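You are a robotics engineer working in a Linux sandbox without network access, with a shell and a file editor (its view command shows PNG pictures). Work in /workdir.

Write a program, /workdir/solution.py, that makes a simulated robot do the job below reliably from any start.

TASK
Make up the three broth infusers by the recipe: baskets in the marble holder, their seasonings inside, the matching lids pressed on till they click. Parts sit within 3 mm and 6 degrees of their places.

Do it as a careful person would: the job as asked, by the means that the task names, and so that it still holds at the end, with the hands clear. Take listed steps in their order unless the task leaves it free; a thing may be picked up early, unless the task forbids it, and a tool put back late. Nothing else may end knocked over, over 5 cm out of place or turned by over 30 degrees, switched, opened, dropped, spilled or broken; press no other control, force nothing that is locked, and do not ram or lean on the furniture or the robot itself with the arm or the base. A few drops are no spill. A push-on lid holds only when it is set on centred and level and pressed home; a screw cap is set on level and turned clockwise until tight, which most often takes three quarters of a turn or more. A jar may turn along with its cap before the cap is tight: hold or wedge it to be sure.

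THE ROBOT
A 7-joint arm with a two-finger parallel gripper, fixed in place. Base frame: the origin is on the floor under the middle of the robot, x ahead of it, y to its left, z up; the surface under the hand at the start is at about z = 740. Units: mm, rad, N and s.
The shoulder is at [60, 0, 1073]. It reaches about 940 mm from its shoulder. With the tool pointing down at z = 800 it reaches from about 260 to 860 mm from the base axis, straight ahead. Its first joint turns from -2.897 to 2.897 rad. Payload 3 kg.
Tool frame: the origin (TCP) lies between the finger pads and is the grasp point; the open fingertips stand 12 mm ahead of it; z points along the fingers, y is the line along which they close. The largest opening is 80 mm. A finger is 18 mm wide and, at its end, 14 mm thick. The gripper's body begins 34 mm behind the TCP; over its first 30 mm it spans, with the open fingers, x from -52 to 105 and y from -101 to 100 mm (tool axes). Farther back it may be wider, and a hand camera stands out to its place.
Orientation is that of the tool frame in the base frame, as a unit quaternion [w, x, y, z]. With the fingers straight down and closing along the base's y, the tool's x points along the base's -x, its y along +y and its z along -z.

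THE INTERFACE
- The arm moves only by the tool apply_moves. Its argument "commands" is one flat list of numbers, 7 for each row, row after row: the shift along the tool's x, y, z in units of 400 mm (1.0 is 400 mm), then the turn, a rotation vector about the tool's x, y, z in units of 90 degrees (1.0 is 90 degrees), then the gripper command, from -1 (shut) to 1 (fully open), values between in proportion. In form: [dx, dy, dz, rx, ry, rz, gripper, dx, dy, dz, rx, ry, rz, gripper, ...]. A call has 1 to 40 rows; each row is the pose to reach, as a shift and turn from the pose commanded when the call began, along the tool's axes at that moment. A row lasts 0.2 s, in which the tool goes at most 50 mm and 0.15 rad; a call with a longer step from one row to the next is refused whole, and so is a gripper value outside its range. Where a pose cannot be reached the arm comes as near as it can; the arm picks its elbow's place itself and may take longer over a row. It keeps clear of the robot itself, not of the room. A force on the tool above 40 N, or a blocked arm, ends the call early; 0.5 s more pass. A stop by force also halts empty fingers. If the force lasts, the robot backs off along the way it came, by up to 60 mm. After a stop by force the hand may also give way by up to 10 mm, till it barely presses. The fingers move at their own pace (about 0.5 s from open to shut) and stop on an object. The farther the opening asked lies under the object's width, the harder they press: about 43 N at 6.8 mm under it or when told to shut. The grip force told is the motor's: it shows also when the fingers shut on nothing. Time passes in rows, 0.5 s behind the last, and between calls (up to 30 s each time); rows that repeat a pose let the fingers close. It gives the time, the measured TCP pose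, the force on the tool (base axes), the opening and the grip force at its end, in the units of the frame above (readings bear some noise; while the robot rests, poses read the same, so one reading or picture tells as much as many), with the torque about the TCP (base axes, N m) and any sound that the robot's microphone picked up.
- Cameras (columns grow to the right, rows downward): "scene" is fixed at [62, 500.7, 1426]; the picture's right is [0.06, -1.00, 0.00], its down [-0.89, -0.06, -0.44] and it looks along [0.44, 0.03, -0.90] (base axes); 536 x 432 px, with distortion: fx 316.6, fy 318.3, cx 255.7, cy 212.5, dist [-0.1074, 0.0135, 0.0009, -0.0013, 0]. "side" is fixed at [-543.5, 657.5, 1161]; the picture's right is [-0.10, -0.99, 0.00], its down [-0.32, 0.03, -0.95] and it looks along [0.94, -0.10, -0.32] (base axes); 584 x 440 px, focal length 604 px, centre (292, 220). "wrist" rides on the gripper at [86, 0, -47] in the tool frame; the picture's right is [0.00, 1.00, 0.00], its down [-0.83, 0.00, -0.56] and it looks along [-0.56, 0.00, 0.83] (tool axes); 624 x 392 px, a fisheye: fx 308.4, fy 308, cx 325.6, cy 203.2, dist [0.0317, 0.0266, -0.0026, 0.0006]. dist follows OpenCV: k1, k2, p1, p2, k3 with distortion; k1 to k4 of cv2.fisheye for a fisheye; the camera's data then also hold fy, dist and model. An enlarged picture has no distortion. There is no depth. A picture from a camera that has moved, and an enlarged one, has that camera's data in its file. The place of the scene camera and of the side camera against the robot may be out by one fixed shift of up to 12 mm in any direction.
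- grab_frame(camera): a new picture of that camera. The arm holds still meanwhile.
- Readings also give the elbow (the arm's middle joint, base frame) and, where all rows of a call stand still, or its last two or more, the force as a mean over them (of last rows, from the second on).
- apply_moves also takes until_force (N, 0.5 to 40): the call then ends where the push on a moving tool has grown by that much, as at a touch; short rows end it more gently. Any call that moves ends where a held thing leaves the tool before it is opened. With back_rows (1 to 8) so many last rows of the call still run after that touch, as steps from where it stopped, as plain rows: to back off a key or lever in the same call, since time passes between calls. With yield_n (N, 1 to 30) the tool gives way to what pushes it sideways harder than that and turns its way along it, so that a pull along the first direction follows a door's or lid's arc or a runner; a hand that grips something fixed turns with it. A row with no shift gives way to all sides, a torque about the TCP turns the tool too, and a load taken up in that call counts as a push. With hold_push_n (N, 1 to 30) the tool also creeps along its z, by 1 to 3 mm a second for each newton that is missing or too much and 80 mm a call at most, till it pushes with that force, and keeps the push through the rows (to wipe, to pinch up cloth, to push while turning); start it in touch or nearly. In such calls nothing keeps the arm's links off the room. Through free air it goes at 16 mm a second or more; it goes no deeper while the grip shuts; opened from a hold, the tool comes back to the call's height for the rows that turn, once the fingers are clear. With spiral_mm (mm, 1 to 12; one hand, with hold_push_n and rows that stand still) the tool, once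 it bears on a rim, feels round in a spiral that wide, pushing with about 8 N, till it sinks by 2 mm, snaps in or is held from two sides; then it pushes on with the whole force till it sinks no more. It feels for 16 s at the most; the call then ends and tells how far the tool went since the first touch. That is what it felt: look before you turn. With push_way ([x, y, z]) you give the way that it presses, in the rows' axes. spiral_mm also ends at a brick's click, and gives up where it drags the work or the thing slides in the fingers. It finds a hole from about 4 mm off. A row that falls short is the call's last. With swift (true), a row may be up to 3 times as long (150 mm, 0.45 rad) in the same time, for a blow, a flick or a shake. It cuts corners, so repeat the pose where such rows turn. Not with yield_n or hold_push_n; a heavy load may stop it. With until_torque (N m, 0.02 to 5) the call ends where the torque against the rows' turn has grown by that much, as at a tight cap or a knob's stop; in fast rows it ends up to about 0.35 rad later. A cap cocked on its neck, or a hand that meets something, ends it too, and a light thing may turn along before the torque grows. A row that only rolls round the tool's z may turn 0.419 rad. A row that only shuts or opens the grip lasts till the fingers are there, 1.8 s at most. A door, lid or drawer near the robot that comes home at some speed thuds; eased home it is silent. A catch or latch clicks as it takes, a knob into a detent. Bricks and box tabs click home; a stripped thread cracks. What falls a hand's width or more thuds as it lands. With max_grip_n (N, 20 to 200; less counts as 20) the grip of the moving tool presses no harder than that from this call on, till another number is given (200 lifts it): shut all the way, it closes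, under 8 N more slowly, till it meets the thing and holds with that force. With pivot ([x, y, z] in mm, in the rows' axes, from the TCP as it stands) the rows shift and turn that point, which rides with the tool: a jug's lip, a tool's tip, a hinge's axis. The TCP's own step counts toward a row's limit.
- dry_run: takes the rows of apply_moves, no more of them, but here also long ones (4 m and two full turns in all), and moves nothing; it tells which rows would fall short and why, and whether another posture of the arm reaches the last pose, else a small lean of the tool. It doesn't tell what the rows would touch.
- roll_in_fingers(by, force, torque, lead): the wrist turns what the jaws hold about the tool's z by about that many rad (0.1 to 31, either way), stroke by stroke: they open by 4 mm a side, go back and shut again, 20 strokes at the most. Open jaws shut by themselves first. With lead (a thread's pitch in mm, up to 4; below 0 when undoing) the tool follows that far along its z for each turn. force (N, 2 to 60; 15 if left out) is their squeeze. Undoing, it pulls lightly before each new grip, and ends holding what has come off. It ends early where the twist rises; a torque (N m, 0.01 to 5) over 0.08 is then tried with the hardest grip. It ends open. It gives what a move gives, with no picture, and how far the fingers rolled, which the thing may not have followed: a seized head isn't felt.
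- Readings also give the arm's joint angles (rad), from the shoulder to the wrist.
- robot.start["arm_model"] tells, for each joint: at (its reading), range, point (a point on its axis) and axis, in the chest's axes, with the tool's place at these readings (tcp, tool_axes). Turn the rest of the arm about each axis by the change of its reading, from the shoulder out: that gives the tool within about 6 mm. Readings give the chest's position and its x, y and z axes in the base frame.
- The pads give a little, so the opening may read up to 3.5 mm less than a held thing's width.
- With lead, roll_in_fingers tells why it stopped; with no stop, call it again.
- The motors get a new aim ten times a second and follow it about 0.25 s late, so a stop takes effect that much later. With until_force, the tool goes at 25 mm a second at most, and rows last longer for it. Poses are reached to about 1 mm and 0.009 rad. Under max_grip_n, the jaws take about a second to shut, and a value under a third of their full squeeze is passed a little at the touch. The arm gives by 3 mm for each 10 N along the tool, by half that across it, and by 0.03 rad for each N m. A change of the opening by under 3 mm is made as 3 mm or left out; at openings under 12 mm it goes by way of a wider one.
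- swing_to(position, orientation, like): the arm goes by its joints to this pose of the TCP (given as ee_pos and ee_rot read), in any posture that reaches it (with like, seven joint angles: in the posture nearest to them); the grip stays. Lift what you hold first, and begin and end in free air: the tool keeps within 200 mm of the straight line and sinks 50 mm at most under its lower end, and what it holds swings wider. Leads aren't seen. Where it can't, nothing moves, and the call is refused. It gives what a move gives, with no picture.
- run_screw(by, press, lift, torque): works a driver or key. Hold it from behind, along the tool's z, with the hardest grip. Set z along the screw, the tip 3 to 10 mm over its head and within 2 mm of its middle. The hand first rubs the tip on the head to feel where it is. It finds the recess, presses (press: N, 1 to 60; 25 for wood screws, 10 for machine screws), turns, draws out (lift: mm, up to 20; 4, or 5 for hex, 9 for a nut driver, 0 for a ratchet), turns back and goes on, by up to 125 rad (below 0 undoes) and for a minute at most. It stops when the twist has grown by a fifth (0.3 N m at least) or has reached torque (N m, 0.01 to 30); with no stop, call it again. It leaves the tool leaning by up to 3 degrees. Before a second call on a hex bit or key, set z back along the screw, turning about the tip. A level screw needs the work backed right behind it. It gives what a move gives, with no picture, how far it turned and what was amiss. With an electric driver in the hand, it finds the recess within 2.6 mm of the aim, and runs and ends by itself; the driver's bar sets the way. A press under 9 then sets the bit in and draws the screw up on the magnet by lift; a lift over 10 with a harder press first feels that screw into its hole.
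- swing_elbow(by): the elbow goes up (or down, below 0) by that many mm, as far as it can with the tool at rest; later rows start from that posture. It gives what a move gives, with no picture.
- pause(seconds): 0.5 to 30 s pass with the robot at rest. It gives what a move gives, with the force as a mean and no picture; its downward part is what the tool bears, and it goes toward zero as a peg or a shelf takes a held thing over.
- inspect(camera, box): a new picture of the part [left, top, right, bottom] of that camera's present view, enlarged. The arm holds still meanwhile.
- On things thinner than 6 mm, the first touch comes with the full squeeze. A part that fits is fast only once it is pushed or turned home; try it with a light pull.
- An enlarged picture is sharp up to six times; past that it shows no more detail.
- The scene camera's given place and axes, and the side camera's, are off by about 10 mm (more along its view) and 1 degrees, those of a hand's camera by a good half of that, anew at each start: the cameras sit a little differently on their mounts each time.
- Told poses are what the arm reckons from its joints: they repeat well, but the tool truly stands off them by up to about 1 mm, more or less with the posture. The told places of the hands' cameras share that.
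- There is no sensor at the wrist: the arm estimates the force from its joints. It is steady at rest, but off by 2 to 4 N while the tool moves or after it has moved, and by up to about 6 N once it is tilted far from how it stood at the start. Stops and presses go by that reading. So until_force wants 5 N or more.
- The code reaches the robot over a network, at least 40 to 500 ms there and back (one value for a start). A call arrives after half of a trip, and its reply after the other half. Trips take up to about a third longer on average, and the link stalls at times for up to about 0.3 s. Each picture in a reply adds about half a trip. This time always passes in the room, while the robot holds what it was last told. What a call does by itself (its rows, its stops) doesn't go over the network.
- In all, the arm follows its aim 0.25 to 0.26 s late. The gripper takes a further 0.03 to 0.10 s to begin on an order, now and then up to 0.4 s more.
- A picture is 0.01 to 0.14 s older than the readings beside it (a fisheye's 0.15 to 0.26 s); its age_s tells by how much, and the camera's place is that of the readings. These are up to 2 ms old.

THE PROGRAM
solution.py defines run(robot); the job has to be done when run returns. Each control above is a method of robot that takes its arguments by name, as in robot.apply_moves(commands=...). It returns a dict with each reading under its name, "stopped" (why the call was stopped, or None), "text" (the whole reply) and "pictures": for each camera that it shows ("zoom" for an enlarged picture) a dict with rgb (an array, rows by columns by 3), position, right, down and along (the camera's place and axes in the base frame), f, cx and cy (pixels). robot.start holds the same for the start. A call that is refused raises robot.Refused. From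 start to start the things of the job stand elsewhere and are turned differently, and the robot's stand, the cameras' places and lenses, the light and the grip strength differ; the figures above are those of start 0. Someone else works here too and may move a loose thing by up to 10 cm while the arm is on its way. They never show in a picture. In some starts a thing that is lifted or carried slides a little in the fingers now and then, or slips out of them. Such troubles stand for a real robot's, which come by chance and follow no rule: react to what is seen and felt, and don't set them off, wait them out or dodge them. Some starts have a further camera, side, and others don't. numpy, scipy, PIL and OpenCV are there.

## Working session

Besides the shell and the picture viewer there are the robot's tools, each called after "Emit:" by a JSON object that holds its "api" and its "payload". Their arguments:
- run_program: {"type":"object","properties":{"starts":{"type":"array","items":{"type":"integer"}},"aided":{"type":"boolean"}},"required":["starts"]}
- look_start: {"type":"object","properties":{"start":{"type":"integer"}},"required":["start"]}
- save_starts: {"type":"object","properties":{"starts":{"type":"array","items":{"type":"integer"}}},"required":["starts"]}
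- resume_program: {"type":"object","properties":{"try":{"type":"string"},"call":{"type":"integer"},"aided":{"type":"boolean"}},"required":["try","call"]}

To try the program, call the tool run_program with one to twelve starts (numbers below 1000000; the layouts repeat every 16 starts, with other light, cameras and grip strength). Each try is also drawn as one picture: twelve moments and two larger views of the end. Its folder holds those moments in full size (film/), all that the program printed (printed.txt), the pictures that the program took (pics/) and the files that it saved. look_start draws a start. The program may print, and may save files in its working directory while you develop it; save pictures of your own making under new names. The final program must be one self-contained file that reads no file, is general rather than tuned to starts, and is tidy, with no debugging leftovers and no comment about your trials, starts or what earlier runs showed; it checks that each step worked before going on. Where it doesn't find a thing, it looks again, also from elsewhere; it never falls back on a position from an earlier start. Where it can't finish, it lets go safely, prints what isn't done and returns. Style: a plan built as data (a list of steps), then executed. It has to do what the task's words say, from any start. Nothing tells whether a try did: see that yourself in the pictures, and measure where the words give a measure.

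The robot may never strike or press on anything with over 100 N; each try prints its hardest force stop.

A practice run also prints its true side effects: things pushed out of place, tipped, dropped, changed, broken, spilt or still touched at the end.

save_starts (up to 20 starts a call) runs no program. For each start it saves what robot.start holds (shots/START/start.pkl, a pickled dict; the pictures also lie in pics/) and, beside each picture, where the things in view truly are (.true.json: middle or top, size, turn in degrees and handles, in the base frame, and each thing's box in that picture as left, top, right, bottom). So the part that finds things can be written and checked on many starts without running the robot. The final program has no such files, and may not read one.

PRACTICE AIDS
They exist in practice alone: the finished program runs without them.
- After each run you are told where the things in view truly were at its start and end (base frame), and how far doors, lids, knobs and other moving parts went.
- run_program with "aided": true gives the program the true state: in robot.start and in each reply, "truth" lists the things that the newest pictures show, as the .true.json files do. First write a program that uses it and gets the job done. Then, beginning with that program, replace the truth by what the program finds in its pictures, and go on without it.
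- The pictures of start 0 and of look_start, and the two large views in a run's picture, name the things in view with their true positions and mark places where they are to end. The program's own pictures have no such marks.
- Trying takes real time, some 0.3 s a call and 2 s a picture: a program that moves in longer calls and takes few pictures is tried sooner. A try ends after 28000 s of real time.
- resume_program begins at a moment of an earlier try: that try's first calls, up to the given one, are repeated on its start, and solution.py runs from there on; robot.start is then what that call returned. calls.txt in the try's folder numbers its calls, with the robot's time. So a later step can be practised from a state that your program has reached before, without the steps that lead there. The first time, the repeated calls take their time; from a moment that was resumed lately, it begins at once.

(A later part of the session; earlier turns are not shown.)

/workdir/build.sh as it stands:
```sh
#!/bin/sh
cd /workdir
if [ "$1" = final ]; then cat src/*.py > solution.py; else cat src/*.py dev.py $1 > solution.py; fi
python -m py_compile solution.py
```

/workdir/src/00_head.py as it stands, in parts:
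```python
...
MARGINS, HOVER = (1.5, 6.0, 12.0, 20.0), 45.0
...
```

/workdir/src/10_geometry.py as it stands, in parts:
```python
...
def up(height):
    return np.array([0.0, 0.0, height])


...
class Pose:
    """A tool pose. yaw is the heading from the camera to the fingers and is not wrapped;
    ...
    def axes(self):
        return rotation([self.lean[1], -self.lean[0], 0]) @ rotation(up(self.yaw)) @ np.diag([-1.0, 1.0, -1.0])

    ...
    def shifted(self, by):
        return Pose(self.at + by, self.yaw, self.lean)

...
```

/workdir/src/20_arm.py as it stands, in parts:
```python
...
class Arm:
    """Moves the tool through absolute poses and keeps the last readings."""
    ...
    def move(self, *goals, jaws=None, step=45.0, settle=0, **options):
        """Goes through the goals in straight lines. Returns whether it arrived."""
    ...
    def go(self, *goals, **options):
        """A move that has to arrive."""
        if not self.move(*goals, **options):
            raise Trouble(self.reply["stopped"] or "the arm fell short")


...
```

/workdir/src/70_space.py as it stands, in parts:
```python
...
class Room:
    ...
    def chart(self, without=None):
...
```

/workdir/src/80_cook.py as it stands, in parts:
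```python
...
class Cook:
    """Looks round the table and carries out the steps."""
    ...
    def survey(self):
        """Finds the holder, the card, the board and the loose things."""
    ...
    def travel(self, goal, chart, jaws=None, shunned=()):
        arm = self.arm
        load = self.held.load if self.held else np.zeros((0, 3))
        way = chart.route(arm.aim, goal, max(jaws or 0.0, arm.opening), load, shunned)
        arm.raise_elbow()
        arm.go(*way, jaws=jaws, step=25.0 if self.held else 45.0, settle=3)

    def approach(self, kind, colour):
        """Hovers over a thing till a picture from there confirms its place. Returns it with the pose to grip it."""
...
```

```bash
cd /workdir && cat src/70_space.py && cat x5.py x4.py dev.py
```

```text
# ---------------------------------------------------------------- what stands where, and ways past it

@dataclass(eq=False)
class Thing:
    """A loose thing: at is the middle of a seasoning, or of the top of a basket's or lid's rim."""
    kind: str
    colour: str
    at: np.ndarray
    heading: float = 0.0
    misfit: float = 0.0

    @property
    def name(self):
        return self.kind, self.colour

    @property
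    def width(self):
        """What the fingers span."""
        return {"basket": 2 * RIMS["basket"][0][0], "lid": KNOB_WIDTH}.get(self.kind) or SEASONINGS[self.kind][1][1]

    @property
    def jaws(self):
        """The opening with which the fingers go round it."""
        return self.width + 17

    @property
    def height(self):
        """How far at lies over the foot."""
        return RIM_HEIGHT.get(self.kind) or SEASONINGS[self.kind][1][2] / 2

    @property
    def period(self):
        """The least turn after which it looks the same; a small one for round things."""
        shape, (length, width, _), _ = SEASONINGS.get(self.kind, ("drum", (0, 0, 0), None))
        return np.pi if length > width else np.pi / 2 if shape == "block" else np.pi / 12

    @property
    def tiers(self):
        """Upright cylinders that cover it: radius, and top over at."""
        if self.kind in SEASONINGS:
            return [(np.hypot(*SEASONINGS[self.kind][1][:2]) / 2 - 1, self.height + 2)]
        return [(RIMS[self.kind][0][0], 0.0)] + [(KNOB_WIDTH / 2, KNOB_HEIGHT)] * (self.kind == "lid")

    @property
    def foot(self):
        return self.at + circle(16) * self.tiers[0][0] - up(self.height)

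    def overlaps(self, other):
        return apart(self.at, other.at) < max(self.tiers[0][0], other.tiers[0][0], 12.0)


@dataclass
class Held:
    """A thing in the fingers: with the tool at grip, it is upright at its place."""
    thing: Thing
    grip: Pose

    @property
    def load(self):
        """Its foot in the tool frame."""
        return self.grip.local(self.thing.foot)

    def pose_for(self, place, yaw):
        lean = rotation(up(yaw - self.grip.yaw))[:2, :2] @ self.grip.lean
        return Pose.putting(self.grip.local(self.thing.at), place, yaw, lean)

    def askew(self, yaw, heading):
        """How far from the heading the thing lies when the tool has that yaw."""
        turns = 2 * np.pi / self.thing.period
        return abs(wrap((self.thing.heading + yaw - self.grip.yaw - heading) * turns)) / turns


class Room:
    """The kit on the table."""

    def __init__(self, holder):
        self.holder = Slab(holder, HOLDER_U, HOLDER_V)
        self.card = self.board = None
        self.clutter = cKDTree(np.zeros((0, 3)))
        self.loose, self.baskets, self.lids = [], {}, {}

    def well(self, colour):
        """Where the top of that basket's rim belongs."""
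        return self.holder.frame.world([WELL_U[colour], 0, WELL_FLOOR + RIM_HEIGHT["basket"] - HOLDER_TOP])

    def lid_place(self, colour):
        return self.baskets[colour].at + up(RIMS["lid"][0][1])

    def rest(self, view, point, height):
        """Where a thing seen at the point stands, given the point's height over its foot.
        None if what is seen there is the card or clutter."""
        seen = view.level(point, np.arange(TABLE, TABLE + 260, 3)[:, None])
        under = self.card.frame.local(seen)
        if (self.card.covers(seen) & (under[:, 2] * np.tan(CARD_LEAN) < under[:, 1]) & (seen[:, 2] > point[2] - 8)).any():
            return None
        for basket in self.baskets.values():
            place = view.level(point, basket.at[2] + height)
            if apart(place, basket.at) < 22:
                return place
        for slab in (self.holder, self.board):
            place = slab and view.level(point, slab.frame.origin[2] + height)
            if slab and slab.covers(place):
                return place
        return None if self.clutter.query(seen)[0].min() < 3 else view.level(point, TABLE + height)

    def may_be_food(self, view, place):
        """Whether what is seen at the place is near the board or the holder, and neither a label nor in a basket."""
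        if not self.board or not (self.board.covers(place, 100) or self.holder.covers(place, 250)):
            return False
        aside = self.holder.frame.local(view.level(place, HOLDER_TOP)) - [0, LABEL_V, 0]
        for colour, u in WELL_U.items():
            if (np.abs(aside - [u, 0, 0]) < LABEL_HALF + 1).all() and tint(view.colours(place[None, None]), colour) > 0.2:
                return False
        return all(apart(view.level(place, basket.at[2]), basket.at) > 28 for basket in self.baskets.values())

    def chart(self, without=None):
        frame, half, cell = self.holder.frame, np.array([700.0, 460.0]), 2.0
        cells = frame.grid(half, cell)
        heights = np.full(cells.shape[:2], TABLE, np.float32)
        for slab in filter(None, (self.board, self.holder)):
            heights[slab.covers(cells)] = slab.frame.origin[2]
        if self.card:
            under = self.card.covers(cells, 3.0)
            heights[under] = TABLE + np.maximum(self.card.frame.local(cells[under])[:, 1], 3) / np.tan(CARD_LEAN)
        chart = Chart(frame, half, cell, heights, self.clutter)
        for thing in (*self.loose, *self.baskets.values(), *self.lids.values()):
            for radius, top in thing.tiers if thing is not without else ():
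                row, column = chart.cells(thing.at)
                window = np.s_[max(row - 20, 0):row + 21, max(column - 20, 0):column + 21]
                np.maximum(heights[window], thing.at[2] + top, out=heights[window],
                           where=apart(cells[window], thing.at) <= radius)
        chart.layers = [cv2.dilate(heights, disc(margin / cell)) + margin for margin in MARGINS]
        return chart


@dataclass
class Chart:
    """The heights of the kit on the table, copies of them swollen by each of the margins, and the clutter's points."""
    frame: Frame
    half: np.ndarray
    cell: float
    heights: np.ndarray
    clutter: cKDTree
    layers: list = None

    def cells(self, points):
        u, v = np.moveaxis(np.round((self.frame.local(points)[..., :2] + self.half) / self.cell).astype(int), -1, 0)
        return np.clip(v, 0, self.heights.shape[0] - 1), np.clip(u, 0, self.heights.shape[1] - 1)

    def clearance(self, poses, points):
        """The largest of the margins that the tool frame points keep in all the poses."""
        places = np.vstack([pose.world(points) for pose in poses])
        cells, gap = self.cells(places), self.clutter.query(places, distance_upper_bound=MARGINS[-1])[0].min()
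        return max([0.0] + [margin for margin, layer in zip(MARGINS, self.layers)
                            if margin <= gap and (places[:, 2] >= layer[cells]).all()])

    def cramp(self, pose, opening):
        """A cost for how tight a pose and the way down to it are for the arm and the hand; infinite if it can't be taken."""
        poses = [pose.shifted(up(rise)) for rise in np.linspace(0, HOVER, 5)]
        body = poses[0].reachable() and poses[-1].reachable() and self.clearance(poses, BODY_POINTS)
        if not body or not self.clearance(poses, np.vstack(finger_points(opening))):
            return np.inf
        wound_up = pose.yaw - azimuth(pose.at) < ROLL[0] + 0.15
        return 12 / body + max(0.0, pose.posture()[0] - 690) / 25 + 3 * wound_up

    def roomiest(self, choices, opening, what):
        return cheapest(choices, lambda pose: self.cramp(pose, opening), f"no room to {what}")

    def route(self, start, goal, opening, load, shunned):
        """The corners of a short, low way. load are points of a held thing; it isn't carried over the shunned places."""
        def length(way):
            return sum(np.linalg.norm(b.at - a.at) for a, b in zip([start, *way], way))

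        def risk(way):
            poses = [pose for a, b in zip([start, *way], way) for pose in a.line_to(b, 10.0, 0.08)]
            kept = self.clearance(poses[::5], hand) and self.clearance(poses, hand)
            if not kept or not all(pose.reachable() for pose in poses[4:]):
                return np.inf
            over = any(apart(pose.at, place) < 50 for pose in poses for place in shunned)
            return 500 * (max(0.0, margin / kept - 1) + over)

        hand = np.vstack([BODY_POINTS, *finger_points(opening, 10.0), load])
        margin = min(MARGINS[2], self.clearance([start], hand), self.clearance([goal], hand))
        low, high = sorted((start.at[2], goal.at[2]))
        detours = [end + way * reach for way in circle(10)
                   for end, reach in ((start.at, 75), (start.at, 150), (goal.at, 75), (goal.at, 150), ((start.at + goal.at) / 2, 180))]
        ways = [[goal]]
        for z in (low, high, high + 30, high + 80, high + 160):
            first, last = start.raised_to(z), goal.raised_to(max(z, goal.at[2]))
            ways.append([first, last, goal])
            for detour in detours:
                between = first.towards(last, apart(detour, start.at) / (apart(detour, start.at) + apart(detour, goal.at)))
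                between.at = np.array([*detour[:2], z])
                ways += [[first, between, last, goal], [first, between, between.raised_to(last.at[2]), last, goal]]
        return cheapest([(way, length(way)) for way in ways], risk, "no clear way")


def cheapest(choices, surcharge, failure):
    """Of (choice, cost) pairs, the choice for which the cost and its surcharge together are least."""
    best, least = None, np.inf
    for choice, cost in sorted(choices, key=lambda pair: pair[1]):
        total = cost + surcharge(choice) if cost < least else np.inf
        if total < least:
            best, least = choice, total
    if best is None:
        raise Trouble(failure)
    return best


def grips(thing):
    """The tool poses from which the pads can close on a thing, each with a cost for how far it is from square and upright."""
    twists = 0.15 * np.arange(-3, 4) if thing.period > 2 else 0.15 * np.arange(-5, 6) if thing.period > 1 else (0, 0.13)
    lists = (0.0, -0.15, 0.15) if thing.kind in SEASONINGS else (0.0,)
    floor = thing.at[2] - (0.0 if thing.kind == "lid" else thing.height)
    for tilt, twist, aside in itertools.product(0.1 * np.arange(-9, 9), twists, lists):
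        lowest = floor + 2.2 + PAD_HALF * (np.cos(tilt) + abs(np.sin(tilt))) + abs(aside) * (thing.width / 2 + 14)
        middle = np.array([*thing.at[:2], max(lowest, thing.at[2] - RIMS["basket"][0][1] / 2)])
        for yaw in yaws(thing.at, thing.period, thing.heading + twist):
            cost = 2.5 * abs(tilt) + 3 * (tilt > STEEPEST_LOOK) + 3 * abs(twist) * (thing.period > 1) + 15 * abs(aside)
            yield Pose.putting(up(PAD_MIDDLE), middle, yaw, tilt * unit(yaw) + aside * unit(yaw + np.pi / 2)), cost


def run(robot):
    cook=Cook(robot); cook.survey(); arm=cook.arm; P=builtins.print
    held=cook.approach("mushroom",""); cook.travel(held.grip.shifted(up(HOVER)), cook.room.chart(), 38.0)
    arm.go(held.grip, step=5.0, settle=2); p0=arm.aim; P('calls',_n[0])
    def trial(a,b,dz):
        arm.jaws=b; arm.send([p0.shifted(up(dz))] if dz else [arm.aim]); r=arm.reply; s='!' if r['stopped'] else ''
        arm.send([p0]); r2=arm.reply; s+='#' if r2['stopped'] else ''
        arm.jaws=a; arm.send([p0]); s+='?' if arm.reply['stopped'] else ''
        f,g=r['grasp_force'],r2['grasp_force']
        return (f"{f:.1f}/{r['opening']:.1f}>" if abs(f-g)>1.5 else "")+f"{g:.1f}{s}",g
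    for a,b,dz in SERIES:
        R=[]
        for _ in range(20):
            R.append(trial(a,b,dz))
            if len(R)>2 and max(f for s,f in R[-3:])<0.3: break
        P(a,b,dz,*[s for s,f in R])
        if len(R)<20 and b<19.7: break
SERIES=((38,19.5,0),(38,19.15,0),(38,18.5,0),(38,18,0))
def run(robot):
    arm=Arm(robot); arm.jaws=38; p0=arm.pose; P=builtins.print
    arm.move(p0.shifted(up(40)))
    p0=Pose(p0.at+[60,-4,0],p0.yaw+(np.pi/2 if abs(p0.axes[0,1])>0.7 else 0),p0.lean*0)
    arm.move(p0.shifted(up(40)),settle=1); arm.move(p0,step=6,settle=2)
    def trial(a,b):
        arm.jaws=a; arm.send([p0]); s='?' if arm.reply['stopped'] else ''; t=arm.reply['time']
        arm.jaws=b; arm.send([p0.shifted(up(0.6))]); r=arm.reply; s+='!' if r['stopped'] else ''
        r2=robot.pause(seconds=0.5)
        f,g=r['grasp_force'],r2['grasp_force']
        return (f"[{r['time']-t:.1f}:{f:.0f}/{r['opening']:.1f}]" if abs(f-g)>1.5 else "")+f"{g:.1f}{s}",r2['opening']
    for b in (19.2,19.0,18.8,18.6,18.3,18.0,17.5,17.0,16.5,16.0,15.0,14.0):
        R=[trial(a,b) for a in range(41,81,3)]
        P(b,*[s for s,f in R],'o',sorted({o for s,o in R}))

# ---------------------------------------------------------------- DEV ONLY
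import pickle, time as _t, traceback
_send, _look, _run, _carry_out = Arm.send, Cook.look, run, Cook.carry_out
_log = open("log.txt", "w"); _n = [0]; _shots = []; _step = [""]
import builtins
def print(*a):
    builtins.print(*a, file=_log, flush=True)
    if not str(a[0]).startswith(" "): builtins.print(*a)
def _dsend(self, rows, **o):
    ok = _send(self, rows, **o); r = self.reply; _n[0] += 1
    extra = [l for l in r["text"].split("\n") if any(w in l.lower() for w in ("sound", "click", "reach", "stop", "heard", "short", "thud"))]
    print(" ", _n[0], f"t{r['time']:.0f}", len(rows), o, f"j{self.jaws:.0f}", np.round(r["ee_pos"], 1), "err", np.round(r["ee_pos"] - rows[-1].at, 1), f"y{self.aim.yaw - azimuth(self.aim.at):.2f} l{np.linalg.norm(self.aim.lean):.2f} o{r['opening']:.1f} g{r['grasp_force']:.0f}", np.round(r["wrist_force"]), np.round(r["joint angles"], 1), *extra)
    return ok
def _dlook(self):
    v = _look(self); _n[0] += 1
    _shots.append(dict(n=_n[0], step=_step[0], pic=v.picture, mount=self.mount, white=self.white, pose=(self.arm.pose.at, self.arm.pose.yaw, self.arm.pose.lean), opening=self.arm.opening))
    print(" ", _n[0], "look", len(_shots) - 1)
    return v
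def _dcarry(self, step):
    _step[0] = str(step); print("  ==", step, f"cpu {_t.process_time():.0f}")
    _state[0] = self
    return _carry_out(self, step)
_state = [None]
_elbow = Arm.raise_elbow
def _delbow(self):
    r0 = self.reply; _elbow(self); r = self.reply
    if r is not r0:
        _n[0] += 1; print(" ", _n[0], "elbow", f"t{r['time']:.0f}", np.round(r["ee_pos"] - np.array(r0["ee_pos"]), 1), np.round(r0["elbow"]), np.round(r["elbow"]), np.round(r["joint angles"], 1), r["stopped"])
Arm.raise_elbow = _delbow
Arm.send, Cook.look, Cook.carry_out = _dsend, _dlook, _dcarry
def run(robot):
    try: _run(robot)
    finally:
        c = _state[0]; d = {}
        if c:
            f = lambda s: s and (s.frame.origin, s.frame.angle, s.u, s.v)
            d = dict(holder=f(c.room.holder), card=f(c.room.card), board=f(c.room.board), clutter=c.room.clutter.data)
        for e in _shots: e["pic"] = {**e["pic"], "rgb": cv2.imencode(".png", e["pic"]["rgb"])[1]}
        pickle.dump(dict(shots=_shots, **d), open("log.pkl", "wb"))
```

```bash
cd /workdir && cat src/10_geometry.py src/30_view.py src/40_fit.py src/50_parts.py
```

```text
# ---------------------------------------------------------------- geometry

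def unit(angle):
    return np.array([np.cos(angle), np.sin(angle)])


def wrap(angle):
    return (angle + np.pi) % (2 * np.pi) - np.pi


def azimuth(point):
    return np.arctan2(point[1] - SHOULDER[1], point[0] - SHOULDER[0])


def apart(first, second):
    """The level distance between two places."""
    return np.linalg.norm((first - second)[..., :2], axis=-1)


def rotation(vector):
    return cv2.Rodrigues(np.asarray(vector, float))[0]


def up(height):
    return np.array([0.0, 0.0, height])


def arc(middle, half, count):
    angles = middle + half * np.linspace(-1, 1, count)
    return np.stack([np.cos(angles), np.sin(angles), 0 * angles], 1)


def circle(count):
    return arc(np.pi, np.pi, count + 1)[:-1]


def box_points(ranges, spacing):
    """Points on the faces of a box."""
    sides = [np.linspace(low, high, int(np.ceil((high - low) / spacing)) + 1) for low, high in ranges]
    points = np.stack(np.meshgrid(*sides), -1).reshape(-1, 3)
    return points[(points[:, :, None] == np.array(ranges)).any((1, 2))]


@dataclass
class Frame:
    """An upright frame: u runs to the right, v to the back, as seen from the robot."""
    origin: np.ndarray
    angle: float = 0.0

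    def world(self, local):
        return np.asarray(local, float) @ rotation(up(self.angle)).T + self.origin

    def local(self, world):
        return (np.asarray(world, float) - self.origin) @ rotation(up(self.angle))

    def grid(self, half, cell):
        """The middles of square cells on the frame's level plane."""
        u, v = np.meshgrid(np.arange(-half[0], half[0] + 0.01, cell), np.arange(-half[1], half[1] + 0.01, cell))
        return self.world(np.stack([u, v, 0 * u], -1))


@dataclass
class Slab:
    """A rectangle on the level plane of a frame."""
    frame: Frame
    u: tuple
    v: tuple

    def covers(self, points, margin=0.0):
        u, v, _ = np.moveaxis(self.frame.local(points), -1, 0)
        return (self.u[0] - margin < u) & (u < self.u[1] + margin) & (self.v[0] - margin < v) & (v < self.v[1] + margin)


@dataclass
class Pose:
    """A tool pose. yaw is the heading from the camera to the fingers and is not wrapped;
    lean is the level direction in which the fingers point, with the angle as its length."""
    at: np.ndarray
    yaw: float
    lean: np.ndarray = field(default_factory=lambda: np.zeros(2))

    @classmethod
    def of(cls, at, axes, near_yaw):
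        level = axes[:2, 2]
        lean = level / max(np.linalg.norm(level), 1e-9) * np.arccos(np.clip(-axes[2, 2], -1, 1))
        upright = rotation([lean[1], -lean[0], 0]).T @ axes
        yaw = np.arctan2(-upright[1, 0], -upright[0, 0])
        return cls(np.array(at, float), near_yaw + wrap(yaw - near_yaw), lean)

    @classmethod
    def putting(cls, point, place, yaw, lean):
        """The pose that has a point of the tool frame at the place."""
        return cls(place - cls(np.zeros(3), yaw, lean).world(point), yaw, lean)

    @property
    def axes(self):
        return rotation([self.lean[1], -self.lean[0], 0]) @ rotation(up(self.yaw)) @ np.diag([-1.0, 1.0, -1.0])

    @property
    def tilt(self):
        """The lean away from the camera's side."""
        return self.lean @ unit(self.yaw)

    def world(self, local):
        return local @ self.axes.T + self.at

    def local(self, world):
        return (world - self.at) @ self.axes

    def shifted(self, by):
        return Pose(self.at + by, self.yaw, self.lean)

    def raised_to(self, z):
        return self.shifted(up(z - self.at[2]))

    def towards(self, other, share):
        return Pose(self.at + share * (other.at - self.at), self.yaw + share * (other.yaw - self.yaw),
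                    self.lean + share * (other.lean - self.lean))

    def turn_to(self, other):
        return abs(other.yaw - self.yaw) + np.linalg.norm(other.lean - self.lean)

    def line_to(self, other, step, turn=0.14):
        count = int(np.ceil(max(np.linalg.norm(other.at - self.at) / step, self.turn_to(other) / turn, 1)))
        return [self.towards(other, (k + 1) / count) for k in range(count)]

    def posture(self):
        """With the elbow up: the wrist's distance from the shoulder, its bend and the last joint's roll."""
        axes = self.axes
        finger = axes[:, 2]
        forearm = hub = self.at - WRIST_BACK * finger - SHOULDER
        for _ in range(4):
            aside = forearm - (forearm @ finger) * finger
            wrist = hub - WRIST_ASIDE * aside / np.linalg.norm(aside)
            stretch = np.linalg.norm(wrist)
            cosine = min(1.0, (stretch ** 2 + FOREARM ** 2 - UPPER_ARM ** 2) / (2 * stretch * FOREARM))
            rise = np.arcsin(wrist[2] / stretch) - np.arccos(cosine) - FOREARM_KINK
            forearm = np.r_[np.cos(rise) * unit(np.arctan2(wrist[1], wrist[0])), np.sin(rise)]
        x, y, z = forearm @ axes
        upright_roll = self.yaw - azimuth(self.at)
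        return stretch, np.arccos(z), upright_roll + wrap(np.arctan2(-y, -x) - upright_roll)

    def reachable(self):
        stretch, bend, roll = self.posture()
        return (STRETCH[0] < stretch < STRETCH[1] and bend > LEAST_BEND and ROLL[0] < roll < ROLL[1]
                and abs(roll - self.yaw + azimuth(self.at)) < 0.9)


def yaws(place, period, through=0.0):
    """The headings that the wrist may take at a place and that differ from the given one by whole periods."""
    low, high = (np.array(HEADINGS) + azimuth(place) - through) / period
    return through + period * np.arange(np.ceil(low), high)


# ---------------------------------------------------------------- pictures

class View:
    """A picture of the hand camera. mount corrects the told camera pose (mm, then 1/300 rad)."""

    def __init__(self, picture, mount):
        self.picture = picture
        self.rgb = picture["rgb"].astype(np.float32)
        self.lens = np.array([[picture["f"], 0, picture["cx"]], [0, picture["fy"], picture["cy"]], [0, 0, 1]])
        left, _, right = np.linalg.svd(np.stack([picture["right"], picture["down"], picture["along"]], 1))
        self.told_axes, self.told_at = left @ right, np.array(picture["position"], float)
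        self.correct(mount)

    def correct(self, mount):
        self.axes = self.told_axes @ rotation(mount[3:] / 300)
        self.at = self.told_at + self.told_axes @ mount[:3]

    def project(self, points):
        seen = (points - self.at) @ self.axes
        off = np.hypot(seen[..., 0], seen[..., 1]) + 1e-9
        angle = np.minimum(np.arctan2(off, seen[..., 2]), 1.5)
        scale = angle * np.polyval([*self.picture["dist"][::-1], 1], angle ** 2) / off
        return seen[..., :2] * scale[..., None] * self.lens.diagonal()[:2] + self.lens[:2, 2]

    def rays(self, pixels):
        flat = cv2.fisheye.undistortPoints(np.array(pixels, float)[:, None], self.lens, np.array(self.picture["dist"]))
        rays = np.c_[flat[:, 0], np.ones(len(flat))] @ self.axes.T
        return rays / np.linalg.norm(rays, axis=1, keepdims=True)

    def level(self, point, z):
        """Where the line of sight through the point has the height z."""
        return self.at + (point - self.at) * (z - self.at[2]) / (point[..., 2:] - self.at[2])

    def hide(self, points):
        """Blanks out the part of the picture that the points span."""
        hull = cv2.convexHull(np.round(self.project(points)).astype(np.int32))
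        mask = cv2.fillConvexPoly(np.zeros(self.rgb.shape[:2], np.uint8), hull, 1)
        self.rgb[cv2.dilate(mask, disc(3)) > 0] = np.nan

    def sample(self, pixels):
        """Colours at a 2-d array of pixels; NaN where there is no picture."""
        pixels = np.clip(pixels, -1e4, 1e4).astype(np.float32)
        return cv2.remap(self.rgb, pixels[..., 0], pixels[..., 1], cv2.INTER_LINEAR, borderValue=(np.nan,) * 3)

    def colours(self, places):
        return self.sample(self.project(places))

    def plan(self, middle, reach, cell):
        """The picture laid out on a level square round the middle: the cells' places and colours."""
        places = Frame(middle).grid((reach, reach), cell)
        return places, self.colours(places)


def tint(rgb, colour):
    """About 1 on plastic of that colour, in light or shade, and 0 or less elsewhere."""
    r, g, b = np.moveaxis(rgb, -1, 0)
    if colour == "red":
        lead = 2.2 * (r - g - np.abs(g - b))
    elif colour == "yellow":
        lead = 3.2 * (np.minimum(0.85 * r, 1.15 * g) - b)
    else:
        lead = 4.0 * (g - 1.15 * np.maximum(r, 0.8 * b))
    return lead / (r + g + b + 20)


def shades(colours, white):
    logs = np.log((colours + 4) / (white + 4))
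    return np.stack([logs[..., 0] - logs[..., 1], logs[..., 2] - logs[..., 1], logs.mean(-1)], -1)


def classify(colours, white):
    """For each cell the name of the seasoning or ground with the nearest shade; "" for none."""
    known = {**{kind: shade for kind, (_, _, shade) in SEASONINGS.items()}, **GROUNDS}
    seen = shades(colours, white)
    spreads = [[*[0.05 + 0.2 * np.hypot(*shade[:2])] * 2, 0.45] for shade in known.values()]
    misses = np.stack([(((seen - shade) / spread) ** 2).sum(-1) for shade, spread in zip(known.values(), spreads)])
    return np.where(misses.min(0) < 9, np.array(list(known))[np.nan_to_num(misses).argmin(0)], "")


def disc(radius):
    size = 2 * int(round(radius)) + 1
    return cv2.getStructuringElement(cv2.MORPH_ELLIPSE, (size, size))


def blobs(mask, least, most):
    """Masks of the connected patches whose number of cells lies between the two limits."""
    count, labels, stats, _ = cv2.connectedComponentsWithStats(mask.astype(np.uint8))
    return [labels == k for k in range(1, count) if least <= stats[k, cv2.CC_STAT_AREA] <= most]


# ---------------------------------------------------------------- fitting outlines

@dataclass
class Outline:
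    """Points on the edge of a coloured patch, with the directions out of the patch and along its edge."""
    points: np.ndarray
    outward: np.ndarray
    along: np.ndarray
    colour: str


@dataclass
class Trace:
    """Where an outline lies in a picture: edge pixels, their normals, which of them were seen and how many could be."""
    view: View
    pixels: np.ndarray
    normals: np.ndarray
    seen: np.ndarray
    in_view: int

    @classmethod
    def near(cls, view, outline, reach):
        pixels = view.project(outline.points)
        normals = (view.project(outline.points + 0.1 * outline.along) - pixels)[:, ::-1] * [1, -1]
        side = np.sign(((view.project(outline.points + 0.1 * outline.outward) - pixels) * normals).sum(1))
        normals *= (side / (np.linalg.norm(normals, axis=1) + 1e-9))[:, None]
        steps = np.arange(-reach - 2, reach + 2.01, 0.5)
        profile = tint(view.sample(pixels[:, None] + normals[:, None] * steps[:, None]), outline.colour)
        fading, fall = (np.nan_to_num(-gaussian_filter1d(np.clip(profile, 0, most), 2.0, axis=1, order=1, mode="nearest"))
                        for most in (0.45, 1.6))
        inside = steps[fading.argmax(1), None] - steps
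        peak = np.clip((fall * (np.abs(inside - 1) <= 1.5)).argmax(1), 1, len(steps) - 2)
        before, at, after = (fall[np.arange(len(peak)), peak + k] for k in (-1, 0, 1))
        offset = steps[peak] + 0.25 * np.clip((before - after) / (before - 2 * at + after - 1e-9), -2, 2)
        return cls(view, pixels + normals * offset[:, None], normals, fading.max(1) > 0.03, np.isfinite(profile).all(1).sum())

    def misses(self, outline):
        """How many pixels the outline lies outside the edge."""
        return ((self.view.project(outline.points) - self.pixels) * self.normals).sum(1)[self.seen]


def softened(misses):
    """Misses for a least squares fit in which those well over 1 count little."""
    return np.sign(misses) * np.sqrt(np.log1p(misses ** 2))


def fit(view, model, guess, play, reaches):
    """Fits model(values) -> outlines to a picture, searching ever nearer (in pixels). play is how far each
    guess may be off. Returns the values and the share of the outline in view that lies on an edge."""
    def misses(trial):
        return np.concatenate([trace.misses(outline) for trace, outline in zip(traces, model(guess + trial * play))])

    change = np.zeros(len(guess))
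    for reach in reaches:
        traces = [Trace.near(view, outline, reach) for outline in model(guess + change * play)]
        if sum(trace.seen.sum() for trace in traces) < 12:
            return guess, 0.0
        change = least_squares(lambda trial: np.r_[softened(misses(trial) / max(1.0, reach / 4)), 2 * trial],
                               change, max_nfev=25).x
    possible = sum(max(trace.in_view, 0.6 * len(trace.seen)) for trace in traces)
    return guess + change * play, min(1.0, (np.abs(misses(change)) < 2.0).sum() / possible)


# ---------------------------------------------------------------- baskets and lids

def wall_outline(view, colour, top, axes, outward, radius, depth, side):
    """The silhouette of a round wall in the given directions from its axis."""
    edge = top + radius * outward
    facing = side * ((view.at - edge) * outward).sum(1) > 0
    return Outline(edge - depth * np.outer(facing, axes[:, 2]), side * outward, np.cross(axes[:, 2], outward), colour)


def rim_outlines(view, kind, colour, top, axes):
    """The silhouette of a basket's band or a lid's disc, given the middle of its top and its axes."""
    return [wall_outline(view, colour, top, axes, circle(60) @ axes.T, *wall) for wall in RIMS[kind]]


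def search_reaches(view, place, play):
    pixel = np.linalg.norm(place - view.at) / view.lens[0, 0]
    return [max(3.0, reach / pixel) for reach in (play, play / 2, play / 4, 1.0)]


def fit_rim(view, kind, colour, top, play):
    """The middle of an upright rim's top, from a guess that is off by up to play, and the share of it that is seen."""
    return fit(view, lambda top: rim_outlines(view, kind, colour, top, np.eye(3)),
               top, np.array([2 * play, 2 * play, 6.0]), search_reaches(view, top, play))


def fit_held(view, kind, colour, top, pose):
    """Like fit_rim for a part that may have slid and swung between the pads. Also gives its swing, a rotation vector."""
    across, hinge, along = pose.axes.T
    pivot = top + up(KNOB_HEIGHT - 2 if kind == "lid" else -RIMS["basket"][0][1] / 2)

    def placed(values):
        axes = rotation(values[3] * hinge)
        return pivot + values[:3] @ [across, hinge, along] + axes @ (top - pivot), axes

    def model(values):
        place, axes = placed(values)
        if kind == "basket":
            return rim_outlines(view, kind, colour, place, axes)
        near = wall_outline(view, colour, place, axes, arc(pose.yaw + np.pi, 1.8, 40) @ axes.T, *RIMS[kind][0])
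        far = [wall_outline(view, colour, place + rise * axes[:, 2], axes, arc(pose.yaw, 6 / radius, 12) @ axes.T, radius, 0, 1)
               for radius, rise in ((RIMS[kind][0][0], 0.0), (KNOB_WIDTH / 2, KNOB_HEIGHT))]
        return [near, max(far, key=lambda outline: view.project(outline.points)[:, 1].mean())]

    values, share = fit(view, model, np.zeros(4), np.array([4.0, 1.0, 4.0, 0.3]), search_reaches(view, top, 10.0))
    return placed(values)[0], values[3] * hinge, share


def spot_rims(view, kind, colour, middle, reach):
    """Likely places of a rim of that kind and colour, at the height of the middle, the best first."""
    places, colours = view.plan(middle - up(RIMS[kind][0][1] / 2), reach + 42, 1.5)
    coloured = np.clip(np.nan_to_num(tint(colours, colour)), 0, 0.8).astype(np.float32)
    radius = np.hypot(*np.mgrid[-42:42.1:1.5, -42:42.1:1.5])
    zones = {"basket": ((25, 30, 1), (0, 16, -1), (36, 42, -0.5)), "lid": ((0, 16, 0.5), (16, 28, 0.5), (33, 40, -1))}
    kernel = sum(weight * zone / zone.sum() for low, high, weight in zones[kind]
                 for zone in [(low <= radius) & (radius <= high)])
    score = cv2.filter2D(coloured, -1, kernel, borderType=cv2.BORDER_CONSTANT)
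    peaks = (score == cv2.dilate(score, np.ones((21, 21)))) & (score > {"basket": 0.15, "lid": 0.45}[kind])
    return [np.r_[place[:2], middle[2]] for place in places[peaks][np.argsort(-score[peaks])[:4]]]
```

```bash
cd /workdir && ls runs | tail -32 | tr '\n' ' '; for r in runs/047* runs/046* runs/045* runs/044* runs/043*; do echo "== $r"; cut -c1-700 $r/printed.txt | head -20; done
```

```text
021_start11 021_start13 021_start14 022_start11 022_start13 022_start14 022_start2 023_start13 024_start13 025_start13 026_start13 027_start13 028_start13 029_start13 030_start13 031_start13 032_start13 033_start14 034_start14 035_start14 036_start13 037_start13 038_start1 039_start1 040_start1 041_start1 042_start1 043_start14 044_start14 045_start14 046_start14 047_start14 == runs/047_start14
19.2 1.3 9.5 1.5 0.9 [0.8:9/19.3]38.1 0.6 9.4 1.5 0.7 0.6 9.2 1.4 0.0 9.0 o [18.5, 19.1, 19.4, 19.6]
19.0 39.0! 3.3 38.9! 3.1 39.0 39.2! 38.6! 38.3 39.0 38.7! 3.7 3.0 2.8 2.2 o [18.4, 18.5, 19.3, 19.4]
18.8 4.0 3.4 39.0 3.7 3.8 3.8 32.7! 39.0! [1.0:38/18.5]32.9 38.9! 2.8 38.9! 3.2 3.0 o [18.2, 18.4, 19.3]
18.6 3.2 4.1 32.9 3.2 3.7 33.0! 32.7! 2.9 33.5! 33.1! 33.5! 3.4 [1.0:10/18.9]33.7 33.5! o [18.4, 19.1, 19.3]
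18.3 [0.8:10/18.7]39.1 [0.9:10/18.7]39.1 [0.8:14/18.7]39.3 39.1! [1.0:4/18.7]39.0 38.7 [1.0:35/18.5]36.5 4.5 4.2 3.5 38.7 39.1 3.8 39.4 o [18.2, 18.4, 19.1]
18.0 [0.8:10/18.7]7.7 7.9 [0.8:15/18.7]7.4 [0.9:15/18.7]4.7 7.9 4.3 [0.8:11/18.7]7.8 5.6 4.4 5.0 5.2 8.7 8.3 4.6 o [18.7, 18.9, 19.1]
17.5 10.7 11.4 10.9 11.0 11.3 11.2 9.6 11.2 10.7 11.2 9.3 10.2 11.1 11.0 o [18.7]
17.0 11.2 11.4 11.3 11.8 10.8 11.3 13.5 11.5 12.0 [0.8:8/18.7]11.4 13.4 11.5 [0.8:8/18.7]11.6 11.2 o [18.7]
16.5 15.2 15.4 15.2 14.9 15.5 15.4 15.3 15.3 15.6 15.3 15.0 14.7 15.4 15.0 o [18.5, 18.7]
16.0 19.4 19.3 18.6 18.9 18.5 19.3 21.0 18.1 18.7 19.1 18.8 19.6 18.1 18.7 o [18.5]
15.0 26.3 23.8 23.1 26.2 25.3 23.9 24.6 23.3 23.2 23.3 25.9 22.9 26.3 22.9 o [18.4, 18.5]
14.0 30.8 30.9 30.6 30.9 30.8 29.9 35.4 30.2 [0.8:17/18.5]30.2 30.2 29.9 30.7 30.4 30.8 o [18.4]
== runs/046_start14
38 (20.6, 17.6) 0 0.0! 0.0 0.2
== runs/045_start14
18.6  C1.3:4/19.4 p2.5:4/19.4 p3.6:4/19.4 C4.4:4/19.4 C5.2:4/19.4
18.6  C1.4:4/19.4 p2.5:4/19.4 p3.6:4/19.4 C4.4:4/19.4 C5.2:4/19.4
18.6  C0.8:4/19.3 p1.9:4/19.3 p3.0:4/19.3 C3.8:4/19.4 C4.7:4/19.4
18.6  C1.3:4/19.4 p2.4:4/19.4 p3.5:4/19.4 C4.4:4/19.4 C5.3:4/19.4
18.6  C1.5:39/18.5! p2.6:38/18.5 p3.7:38/18.5 C4.5:39/18.5 C5.3:39/18.5
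18.6  C0.8:4/19.4 p1.9:4/19.4 p3.0:4/19.4 C3.8:3/19.4 C4.7:3/19.4
18.6  C1.3:4/19.3 p2.4:4/19.3 p3.5:4/19.3 C4.4:4/19.3 C5.2:4/19.3
18.6  C1.3:4/19.3 p2.5:4/19.3 p3.6:4/19.3 C4.4:4/19.3 C5.2:4/19.3
18.6  C0.9:4/19.3 p2.0:4/19.3 p3.1:4/19.3 C3.9:4/19.3 C4.7:4/19.3
18.4  C1.3:5/19.3 p2.4:5/19.3 p3.5:4/19.3 C4.3:5/19.3 C5.2:5/19.3
18.4  C1.4:4/19.3 p2.5:5/19.3 p3.6:5/19.3 C4.4:6/19.3 C5.2:5/19.3
18.4  C1.3:4/19.3 p2.4:5/19.3 p3.5:5/19.3 C4.3:5/19.3 C5.1:5/19.3
18.4  C0.9:15/19.1 p2.0:4/19.3 p3.2:5/19.3 C4.0:5/19.3 C4.8:5/19.3
18.4  C1.4:4/19.3 p2.5:5/19.3 p3.6:4/19.3 C4.4:5/19.3 C5.2:4/19.3
18.4  C1.3:5/19.3 p2.4:5/19.3 p3.5:5/19.3 C4.3:5/19.3 C5.2:4/19.3
18.2  C1.0:7/19.1 p2.1:8/19.1 p3.2:8/19.1 C4.0:8/19.1 C4.9:8/19.3
18.2  C1.3:8/19.1 p2.5:8/19.1 p3.6:8/19.1 C4.4:8/19.1 C5.2:8/19.1
18.2  C1.4:8/19.1 p2.5:9/19.1 p3.6:8/19.1 C4.4:8/19.1 C5.2:8/19.1
18.2  C1.3:6/19.3 p2.4:6/19.3 p3.5:6/19.3 C4.3:5/19.3 C5.2:5/19.3
18.2  C1.3:15/18.9 p2.4:8/19.1 p3.5:8/19.1 C4.4:8/19.1 C5.2:8/19.1
== runs/044_start14
Traceback (most recent call last):
  File "solution.py", line 1408, in run
    for k in range(n): trial(50+3*k,b)
                       ~~~~~^^^^^^^^^^
  File "solution.py", line 1404, in trial
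    for _ in range(3): note(robot.grab_frame(camera='scene'),'p')
                       ~~~~^^^^^^^^^^^^^^^^^^^^^^^^^^^^^^^^^^^^^^
  File "solution.py", line 1401, in note
    out.append(f"{tag}{r['time']-t0:.1f}:{r['grasp_force']:.0f}/{r['opening']:.1f}"+('!' if r['stopped'] else ''))
                       ~^^^^^^^^
KeyError: 'time'
== runs/043_start14
[-0.59 -0.81  0.  ]
20.2 0 0 0 o [20.3, 20.7]
19.9 0 0 0 0 0 0 0 0 0 0 0 0 0 0 0 o [19.6, 19.8, 20.2, 20.3]
19.6 0 1 0 0 0 0 0 0 0 0 0 0 0 0 0 o [19.3, 19.4, 19.6]
19.3 0 0 0 0 0 0 0 0 0 0 0 0 0 0 0 o [19.4, 19.6]
19.0 2 0 0 0 0 0 0 0 0 2 0 0 1 1 1 o [19.3, 19.4]
18.6 2 34! 4 34! 3 [51:10/18.9]33# 3 34! 34! 3 [66:10/18.9]34# 3 3 3 34! o [18.4, 19.1]
18.2 4 4 5 4 [48:11/18.7]5 4 4 [57:15/18.7]4 4 [63:10/18.9]4 5 5 4 4 [78:11/18.9]5 o [19.1]
17.6 11 10 10 11 11 11 11 10 11 11 11 7 10 10 11 o [18.7, 18.9]
```

```bash
cd /workdir && cat > x4.py <<'EOF'
def run(robot):
    arm=Arm(robot); arm.jaws=38; p0=arm.pose; P=builtins.print
    arm.move(p0.shifted(up(40)))
    p0=Pose(p0.at+[60,-4,0],p0.yaw+(np.pi/2 if abs(p0.axes[0,1])>0.7 else 0),p0.lean*0)
    arm.move(p0.shifted(up(40)),settle=1); arm.move(p0,step=6,settle=2)
    def raw(js,dz=0.0):
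        cmd=[]
        for j in js: cmd+=[0,0,dz/400,0,0,0,j/40-1]
        return robot.apply_moves(commands=[float(v) for v in cmd])
    def trial(pre,js):
        raw([34]); 
        if pre: raw([pre])
        r=raw(js); s='!' if r['stopped'] else ''
        r2=robot.pause(seconds=0.5)
        f,g=r['grasp_force'],r2['grasp_force']
        return (f"[{f:.0f}]" if abs(f-g)>1.5 else "")+f"{g:.0f}{s}"
    b=18.8
    for pre,js in ((b+3.1,[b]),(b+4.5,[b]),(b+7,[b]),(None,[b+9.3,b+6.2,b+3.1,b]),(None,[b+6,b+5,b+4,b+3,b+2,b+1,b]),(None,[b]*5),(None,[b-1.5,b]),(None,[b+1.5,b+1.5,b])):
        P(pre,np.round(js,1),*[trial(pre,js) for _ in range(14)])
EOF
./build.sh x4.py
```

```text
(no output)
```

Emit:
{"api": "resume_program", "payload": {"try": "022_start14", "call": 198}}

```text
start 14: the program ran to its end; ended at 856 s after 381 calls; force stops 0; side effects: none; picture: runs/048_start14/film.png
truly, at the start (base frame, mm): yellow infuser basket middle [728.0, -88.0, 767.0], turned -110.0 degrees; bouillon cube middle [769.0, 481.0, 759.0], turned -111.0 degrees; ginger chunk middle [706.0, 424.0, 760.0], turned -98.0 degrees; lime chunk middle [643.0, 367.0, 761.0], turned -85.0 degrees; spring onion chunk middle [589.0, 490.0, 760.0], turned -72.0 degrees; red infuser basket middle [814.0, -97.0, 767.0], turned -87.0 degrees; bouillon cube middle [766.0, 421.0, 759.0], turned -109.0 degrees; small peeled clove middle [649.0, 487.0, 760.0], turned -96.0 degrees; lemongrass chunk middle [583.0, 371.0, 759.0], turned -83.0 degrees; red cherry pepper middle [702.0, 364.0, 760.0], turned -70.0 degrees; green infuser basket middle [526.0, -6.0, 767.0], turned -100.0 degrees; bouillon cube middle [762.0, 361.0, 759.0], turned -107.0 degrees; carrot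 chunk middle [646.0, 427.0, 759.0], turned -94.0 degrees; mushroom cap middle [586.0, 431.0, 760.0], turned -81.0 degrees; small shallot middle [709.0, 484.0, 760.0], turned -118.0 degrees; yellow infuser lid middle [905.0, -110.0, 755.0], turned -82.0 degrees
truly, at the end (base frame, mm): yellow infuser basket middle [725.0, 202.0, 777.0], turned -110.0 degrees; red infuser basket middle [726.0, 110.0, 777.0], turned -87.0 degrees; green infuser basket middle [727.0, 18.0, 777.0], turned -101.0 degrees; carrot chunk middle [645.0, 427.0, 760.0], turned -98.0 degrees; mushroom cap middle [586.0, 431.0, 760.0], turned -81.0 degrees; yellow infuser lid middle [905.0, -110.0, 755.0], turned -82.0 degrees; red infuser lid middle [606.0, -112.0, 755.0], turned -91.0 degrees; green infuser lid middle [689.0, -186.0, 755.0], turned -103.0 degrees; black prep board middle [666.0, 426.0, 746.0], turned -93.0 degrees; carrying handle middle [696.0, 570.0, 795.0], turned -90.0 degrees; green fork tip middle [631.0, 660.0, 749.0], turned -90.0 degrees; white fork tip middle [631.0, 710.0, 749.0], turned -90.0 degrees; marble holder middle [711.0, 110.0, 755.0], turned -90.0 degrees; red fork tip middle [631.0, 760.0, 749.0], turned -90.0 degrees; fork block middle [750.0, 785.0, 821.0], turned -90.0 degrees; recipe leaflet middle [935.0, 172.0, 873.0], turned -84.0 degrees
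21.900000000000002 [18.8] 4 4 4 4 4 4 4 4 4 4 4 4 4 4
23.3 [18.8] 4 4 4 4 4 4 4 4 4 3 3 4 4 4
25.8 [18.8] 3 4 4 4 4 3 4 4 4 4 4 4 4 4
None [28.1 25.  21.9 18.8] 3 4 4 4 4 5 4 3 3 39! 3 4 4 4
None [24.8 23.8 22.8 21.8 20.8 19.8 18.8] 4 4 4 4 4 4 4 4 4 4 4 4 5 4
None [18.8 18.8 18.8 18.8 18.8] 4 4 4 4 4 4 4 4 4 4 4 5 4 4
None [17.3 18.8] 39 39 33 39 39 38 39 39 39 33 7 34 34 33
None [20.3 20.3 18.8] 0 0 0 0 0 0 0 0 0 0 0 0 0 0
```

```bash
cd /workdir && cat > x4.py <<'EOF'
def run(robot):
    arm=Arm(robot); arm.jaws=38; p0=arm.pose; P=builtins.print
    arm.move(p0.shifted(up(40)))
    p0=Pose(p0.at+[60,-4,0],p0.yaw+(np.pi/2 if abs(p0.axes[0,1])>0.7 else 0),p0.lean*0)
    arm.move(p0.shifted(up(40)),settle=1); arm.move(p0,step=6,settle=2)
    def raw(js,dz=0.0):
        cmd=[]
        for j in js: cmd+=[0,0,dz/400,0,0,0,j/40-1]
        return robot.apply_moves(commands=[float(v) for v in cmd])
    def trial(pre,js):
        raw([34]); 
        if pre: raw([pre])
        r=raw(js); s='!' if r['stopped'] else ''
        r2=raw(js[-1:]*2); s+='#' if r2['stopped'] else ''
        f,g=r['grasp_force'],r2['grasp_force']
        return (f"[{f:.0f}]" if abs(f-g)>1.5 else "")+f"{g:.0f}{s}"
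    for b in (19.2,19.0,18.6,18.3,18.0):
        for pre,js in ((b+3.2,[b]),(b+5,[b]),(None,[b])):
            P(pre,np.round(js,1),*[trial(pre,js) for _ in range(14)])
EOF
./build.sh x4.py
```

```text
(no output)
```

Emit:
{"api": "resume_program", "payload": {"try": "022_start14", "call": 198}}

```text
start 14: the program ran to its end; ended at 1256 s after 773 calls; force stops 0; side effects: inf carrot is still touched; picture: runs/049_start14/film.png
truly, at the start (base frame, mm): yellow infuser basket middle [728.0, -88.0, 767.0], turned -110.0 degrees; bouillon cube middle [769.0, 481.0, 759.0], turned -111.0 degrees; ginger chunk middle [706.0, 424.0, 760.0], turned -98.0 degrees; lime chunk middle [643.0, 367.0, 761.0], turned -85.0 degrees; spring onion chunk middle [589.0, 490.0, 760.0], turned -72.0 degrees; red infuser basket middle [814.0, -97.0, 767.0], turned -87.0 degrees; bouillon cube middle [766.0, 421.0, 759.0], turned -109.0 degrees; small peeled clove middle [649.0, 487.0, 760.0], turned -96.0 degrees; lemongrass chunk middle [583.0, 371.0, 759.0], turned -83.0 degrees; red cherry pepper middle [702.0, 364.0, 760.0], turned -70.0 degrees; green infuser basket middle [526.0, -6.0, 767.0], turned -100.0 degrees; bouillon cube middle [762.0, 361.0, 759.0], turned -107.0 degrees; carrot chunk middle [646.0, 427.0, 759.0], turned -94.0 degrees; mushroom cap middle [586.0, 431.0, 760.0], turned -81.0 degrees; small shallot middle [709.0, 484.0, 760.0], turned -118.0 degrees; yellow infuser lid middle [905.0, -110.0, 755.0], turned -82.0 degrees
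truly, at the end (base frame, mm): yellow infuser basket middle [725.0, 202.0, 777.0], turned -110.0 degrees; red infuser basket middle [726.0, 110.0, 777.0], turned -87.0 degrees; green infuser basket middle [727.0, 18.0, 777.0], turned -101.0 degrees; carrot chunk middle [645.0, 428.0, 760.0], turned -103.0 degrees; mushroom cap middle [586.0, 431.0, 760.0], turned -81.0 degrees; yellow infuser lid middle [905.0, -110.0, 755.0], turned -82.0 degrees; red infuser lid middle [606.0, -112.0, 755.0], turned -91.0 degrees; green infuser lid middle [689.0, -186.0, 755.0], turned -103.0 degrees; black prep board middle [666.0, 426.0, 746.0], turned -93.0 degrees; carrying handle middle [696.0, 570.0, 795.0], turned -90.0 degrees; green fork tip middle [631.0, 660.0, 749.0], turned -90.0 degrees; white fork tip middle [631.0, 710.0, 749.0], turned -90.0 degrees; marble holder middle [711.0, 110.0, 755.0], turned -90.0 degrees; red fork tip middle [631.0, 760.0, 749.0], turned -90.0 degrees; fork block middle [750.0, 785.0, 821.0], turned -90.0 degrees; recipe leaflet middle [935.0, 172.0, 873.0], turned -84.0 degrees
22.4 [19.2] 1 10 2 1 10 2 0 9 2 1 39 36 36 1
24.2 [19.2] 9 2 36 36 1 38 0 9 2 0 9 2 0 38
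None [19.2] 36 36 36 0 10 2 1 9 1 0 38 0 9 2
22.2 [19.] 4 39# 4 39! 3 40# 3 40! 3 39! 4 39! 3 39!
24.0 [19.] 3 39# 3 39! 4 39! 4 39! 3 40! 4 40! 4 39!
None [19.] 3 39! 39# 39! 39! 39! 39! 38! 39 39 1 9 2 9
21.8 [18.6] 33! 3 3 4 4 4 4 4 4 4 4 4 4 4
23.6 [18.6] 4 4 4 4 4 4 4 4 3 4 3 4 4 4
None [18.6] 4 5 4 4 3 4 4 4 4 4 4 4 4 4
21.5 [18.3] 4 4 4 4 4 4 4 4 4 4 5 4 4 4
23.3 [18.3] 4 4 4 4 4 4 4 4 4 3 4 4 4 4
None [18.3] 4 4 4 4 4 4 4 5 4 4 4 4 4 4
21.2 [18.] 8 8 8 8 8 8 8 8 8 8 8 8 8 8
23.0 [18.] 8 8 8 8 [15]8 [15]9 8 8 [15]8 9 8 8 8 8
None [18.] 8 [15]8 8 8 [16]8 8 8 8 8 8 [15]8 9 8 8
```

```bash
cd /workdir && cat > x5.py <<'EOF'
def run(robot):
    cook=Cook(robot); cook.survey(); arm=cook.arm; P=builtins.print
    held=cook.approach("mushroom",""); cook.travel(held.grip.shifted(up(HOVER)), cook.room.chart(), 38.0)
    arm.go(held.grip, step=5.0, settle=2); p0=arm.aim; P('calls',_n[0])
    def raw(js):
        cmd=[]
        for j in js: cmd+=[0,0,0,0,0,0,j/40-1]
        return robot.apply_moves(commands=[float(v) for v in cmd])
    def trial(a,b):
        raw([34])
        if a: raw([a])
        r=raw([b]); s='!' if r['stopped'] else ''
        r2=raw([b,b]); s+='#' if r2['stopped'] else ''
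        f,g=r['grasp_force'],r2['grasp_force']
        return (f"[{f:.0f}]" if abs(f-g)>1.5 else "")+f"{g:.1f}{s}",g,r2['opening']
    for a,b in SERIES:
        R=[]
        for _ in range(12):
            R.append(trial(a,b))
            if len(R)>2 and max(x[1] for x in R[-3:])<0.3: break
        P(a,b,*[x[0] for x in R],sorted({x[2] for x in R}))
        if len(R)<12: break
    raw([38])
SERIES=((22.2,19.0),(None,19.0),(22.0,18.8),(22.4,19.2),(21.8,18.6),(22.6,19.4),(21.5,18.3),(21.2,18.0))
EOF
./build.sh x5.py
```

```text
(no output)
```

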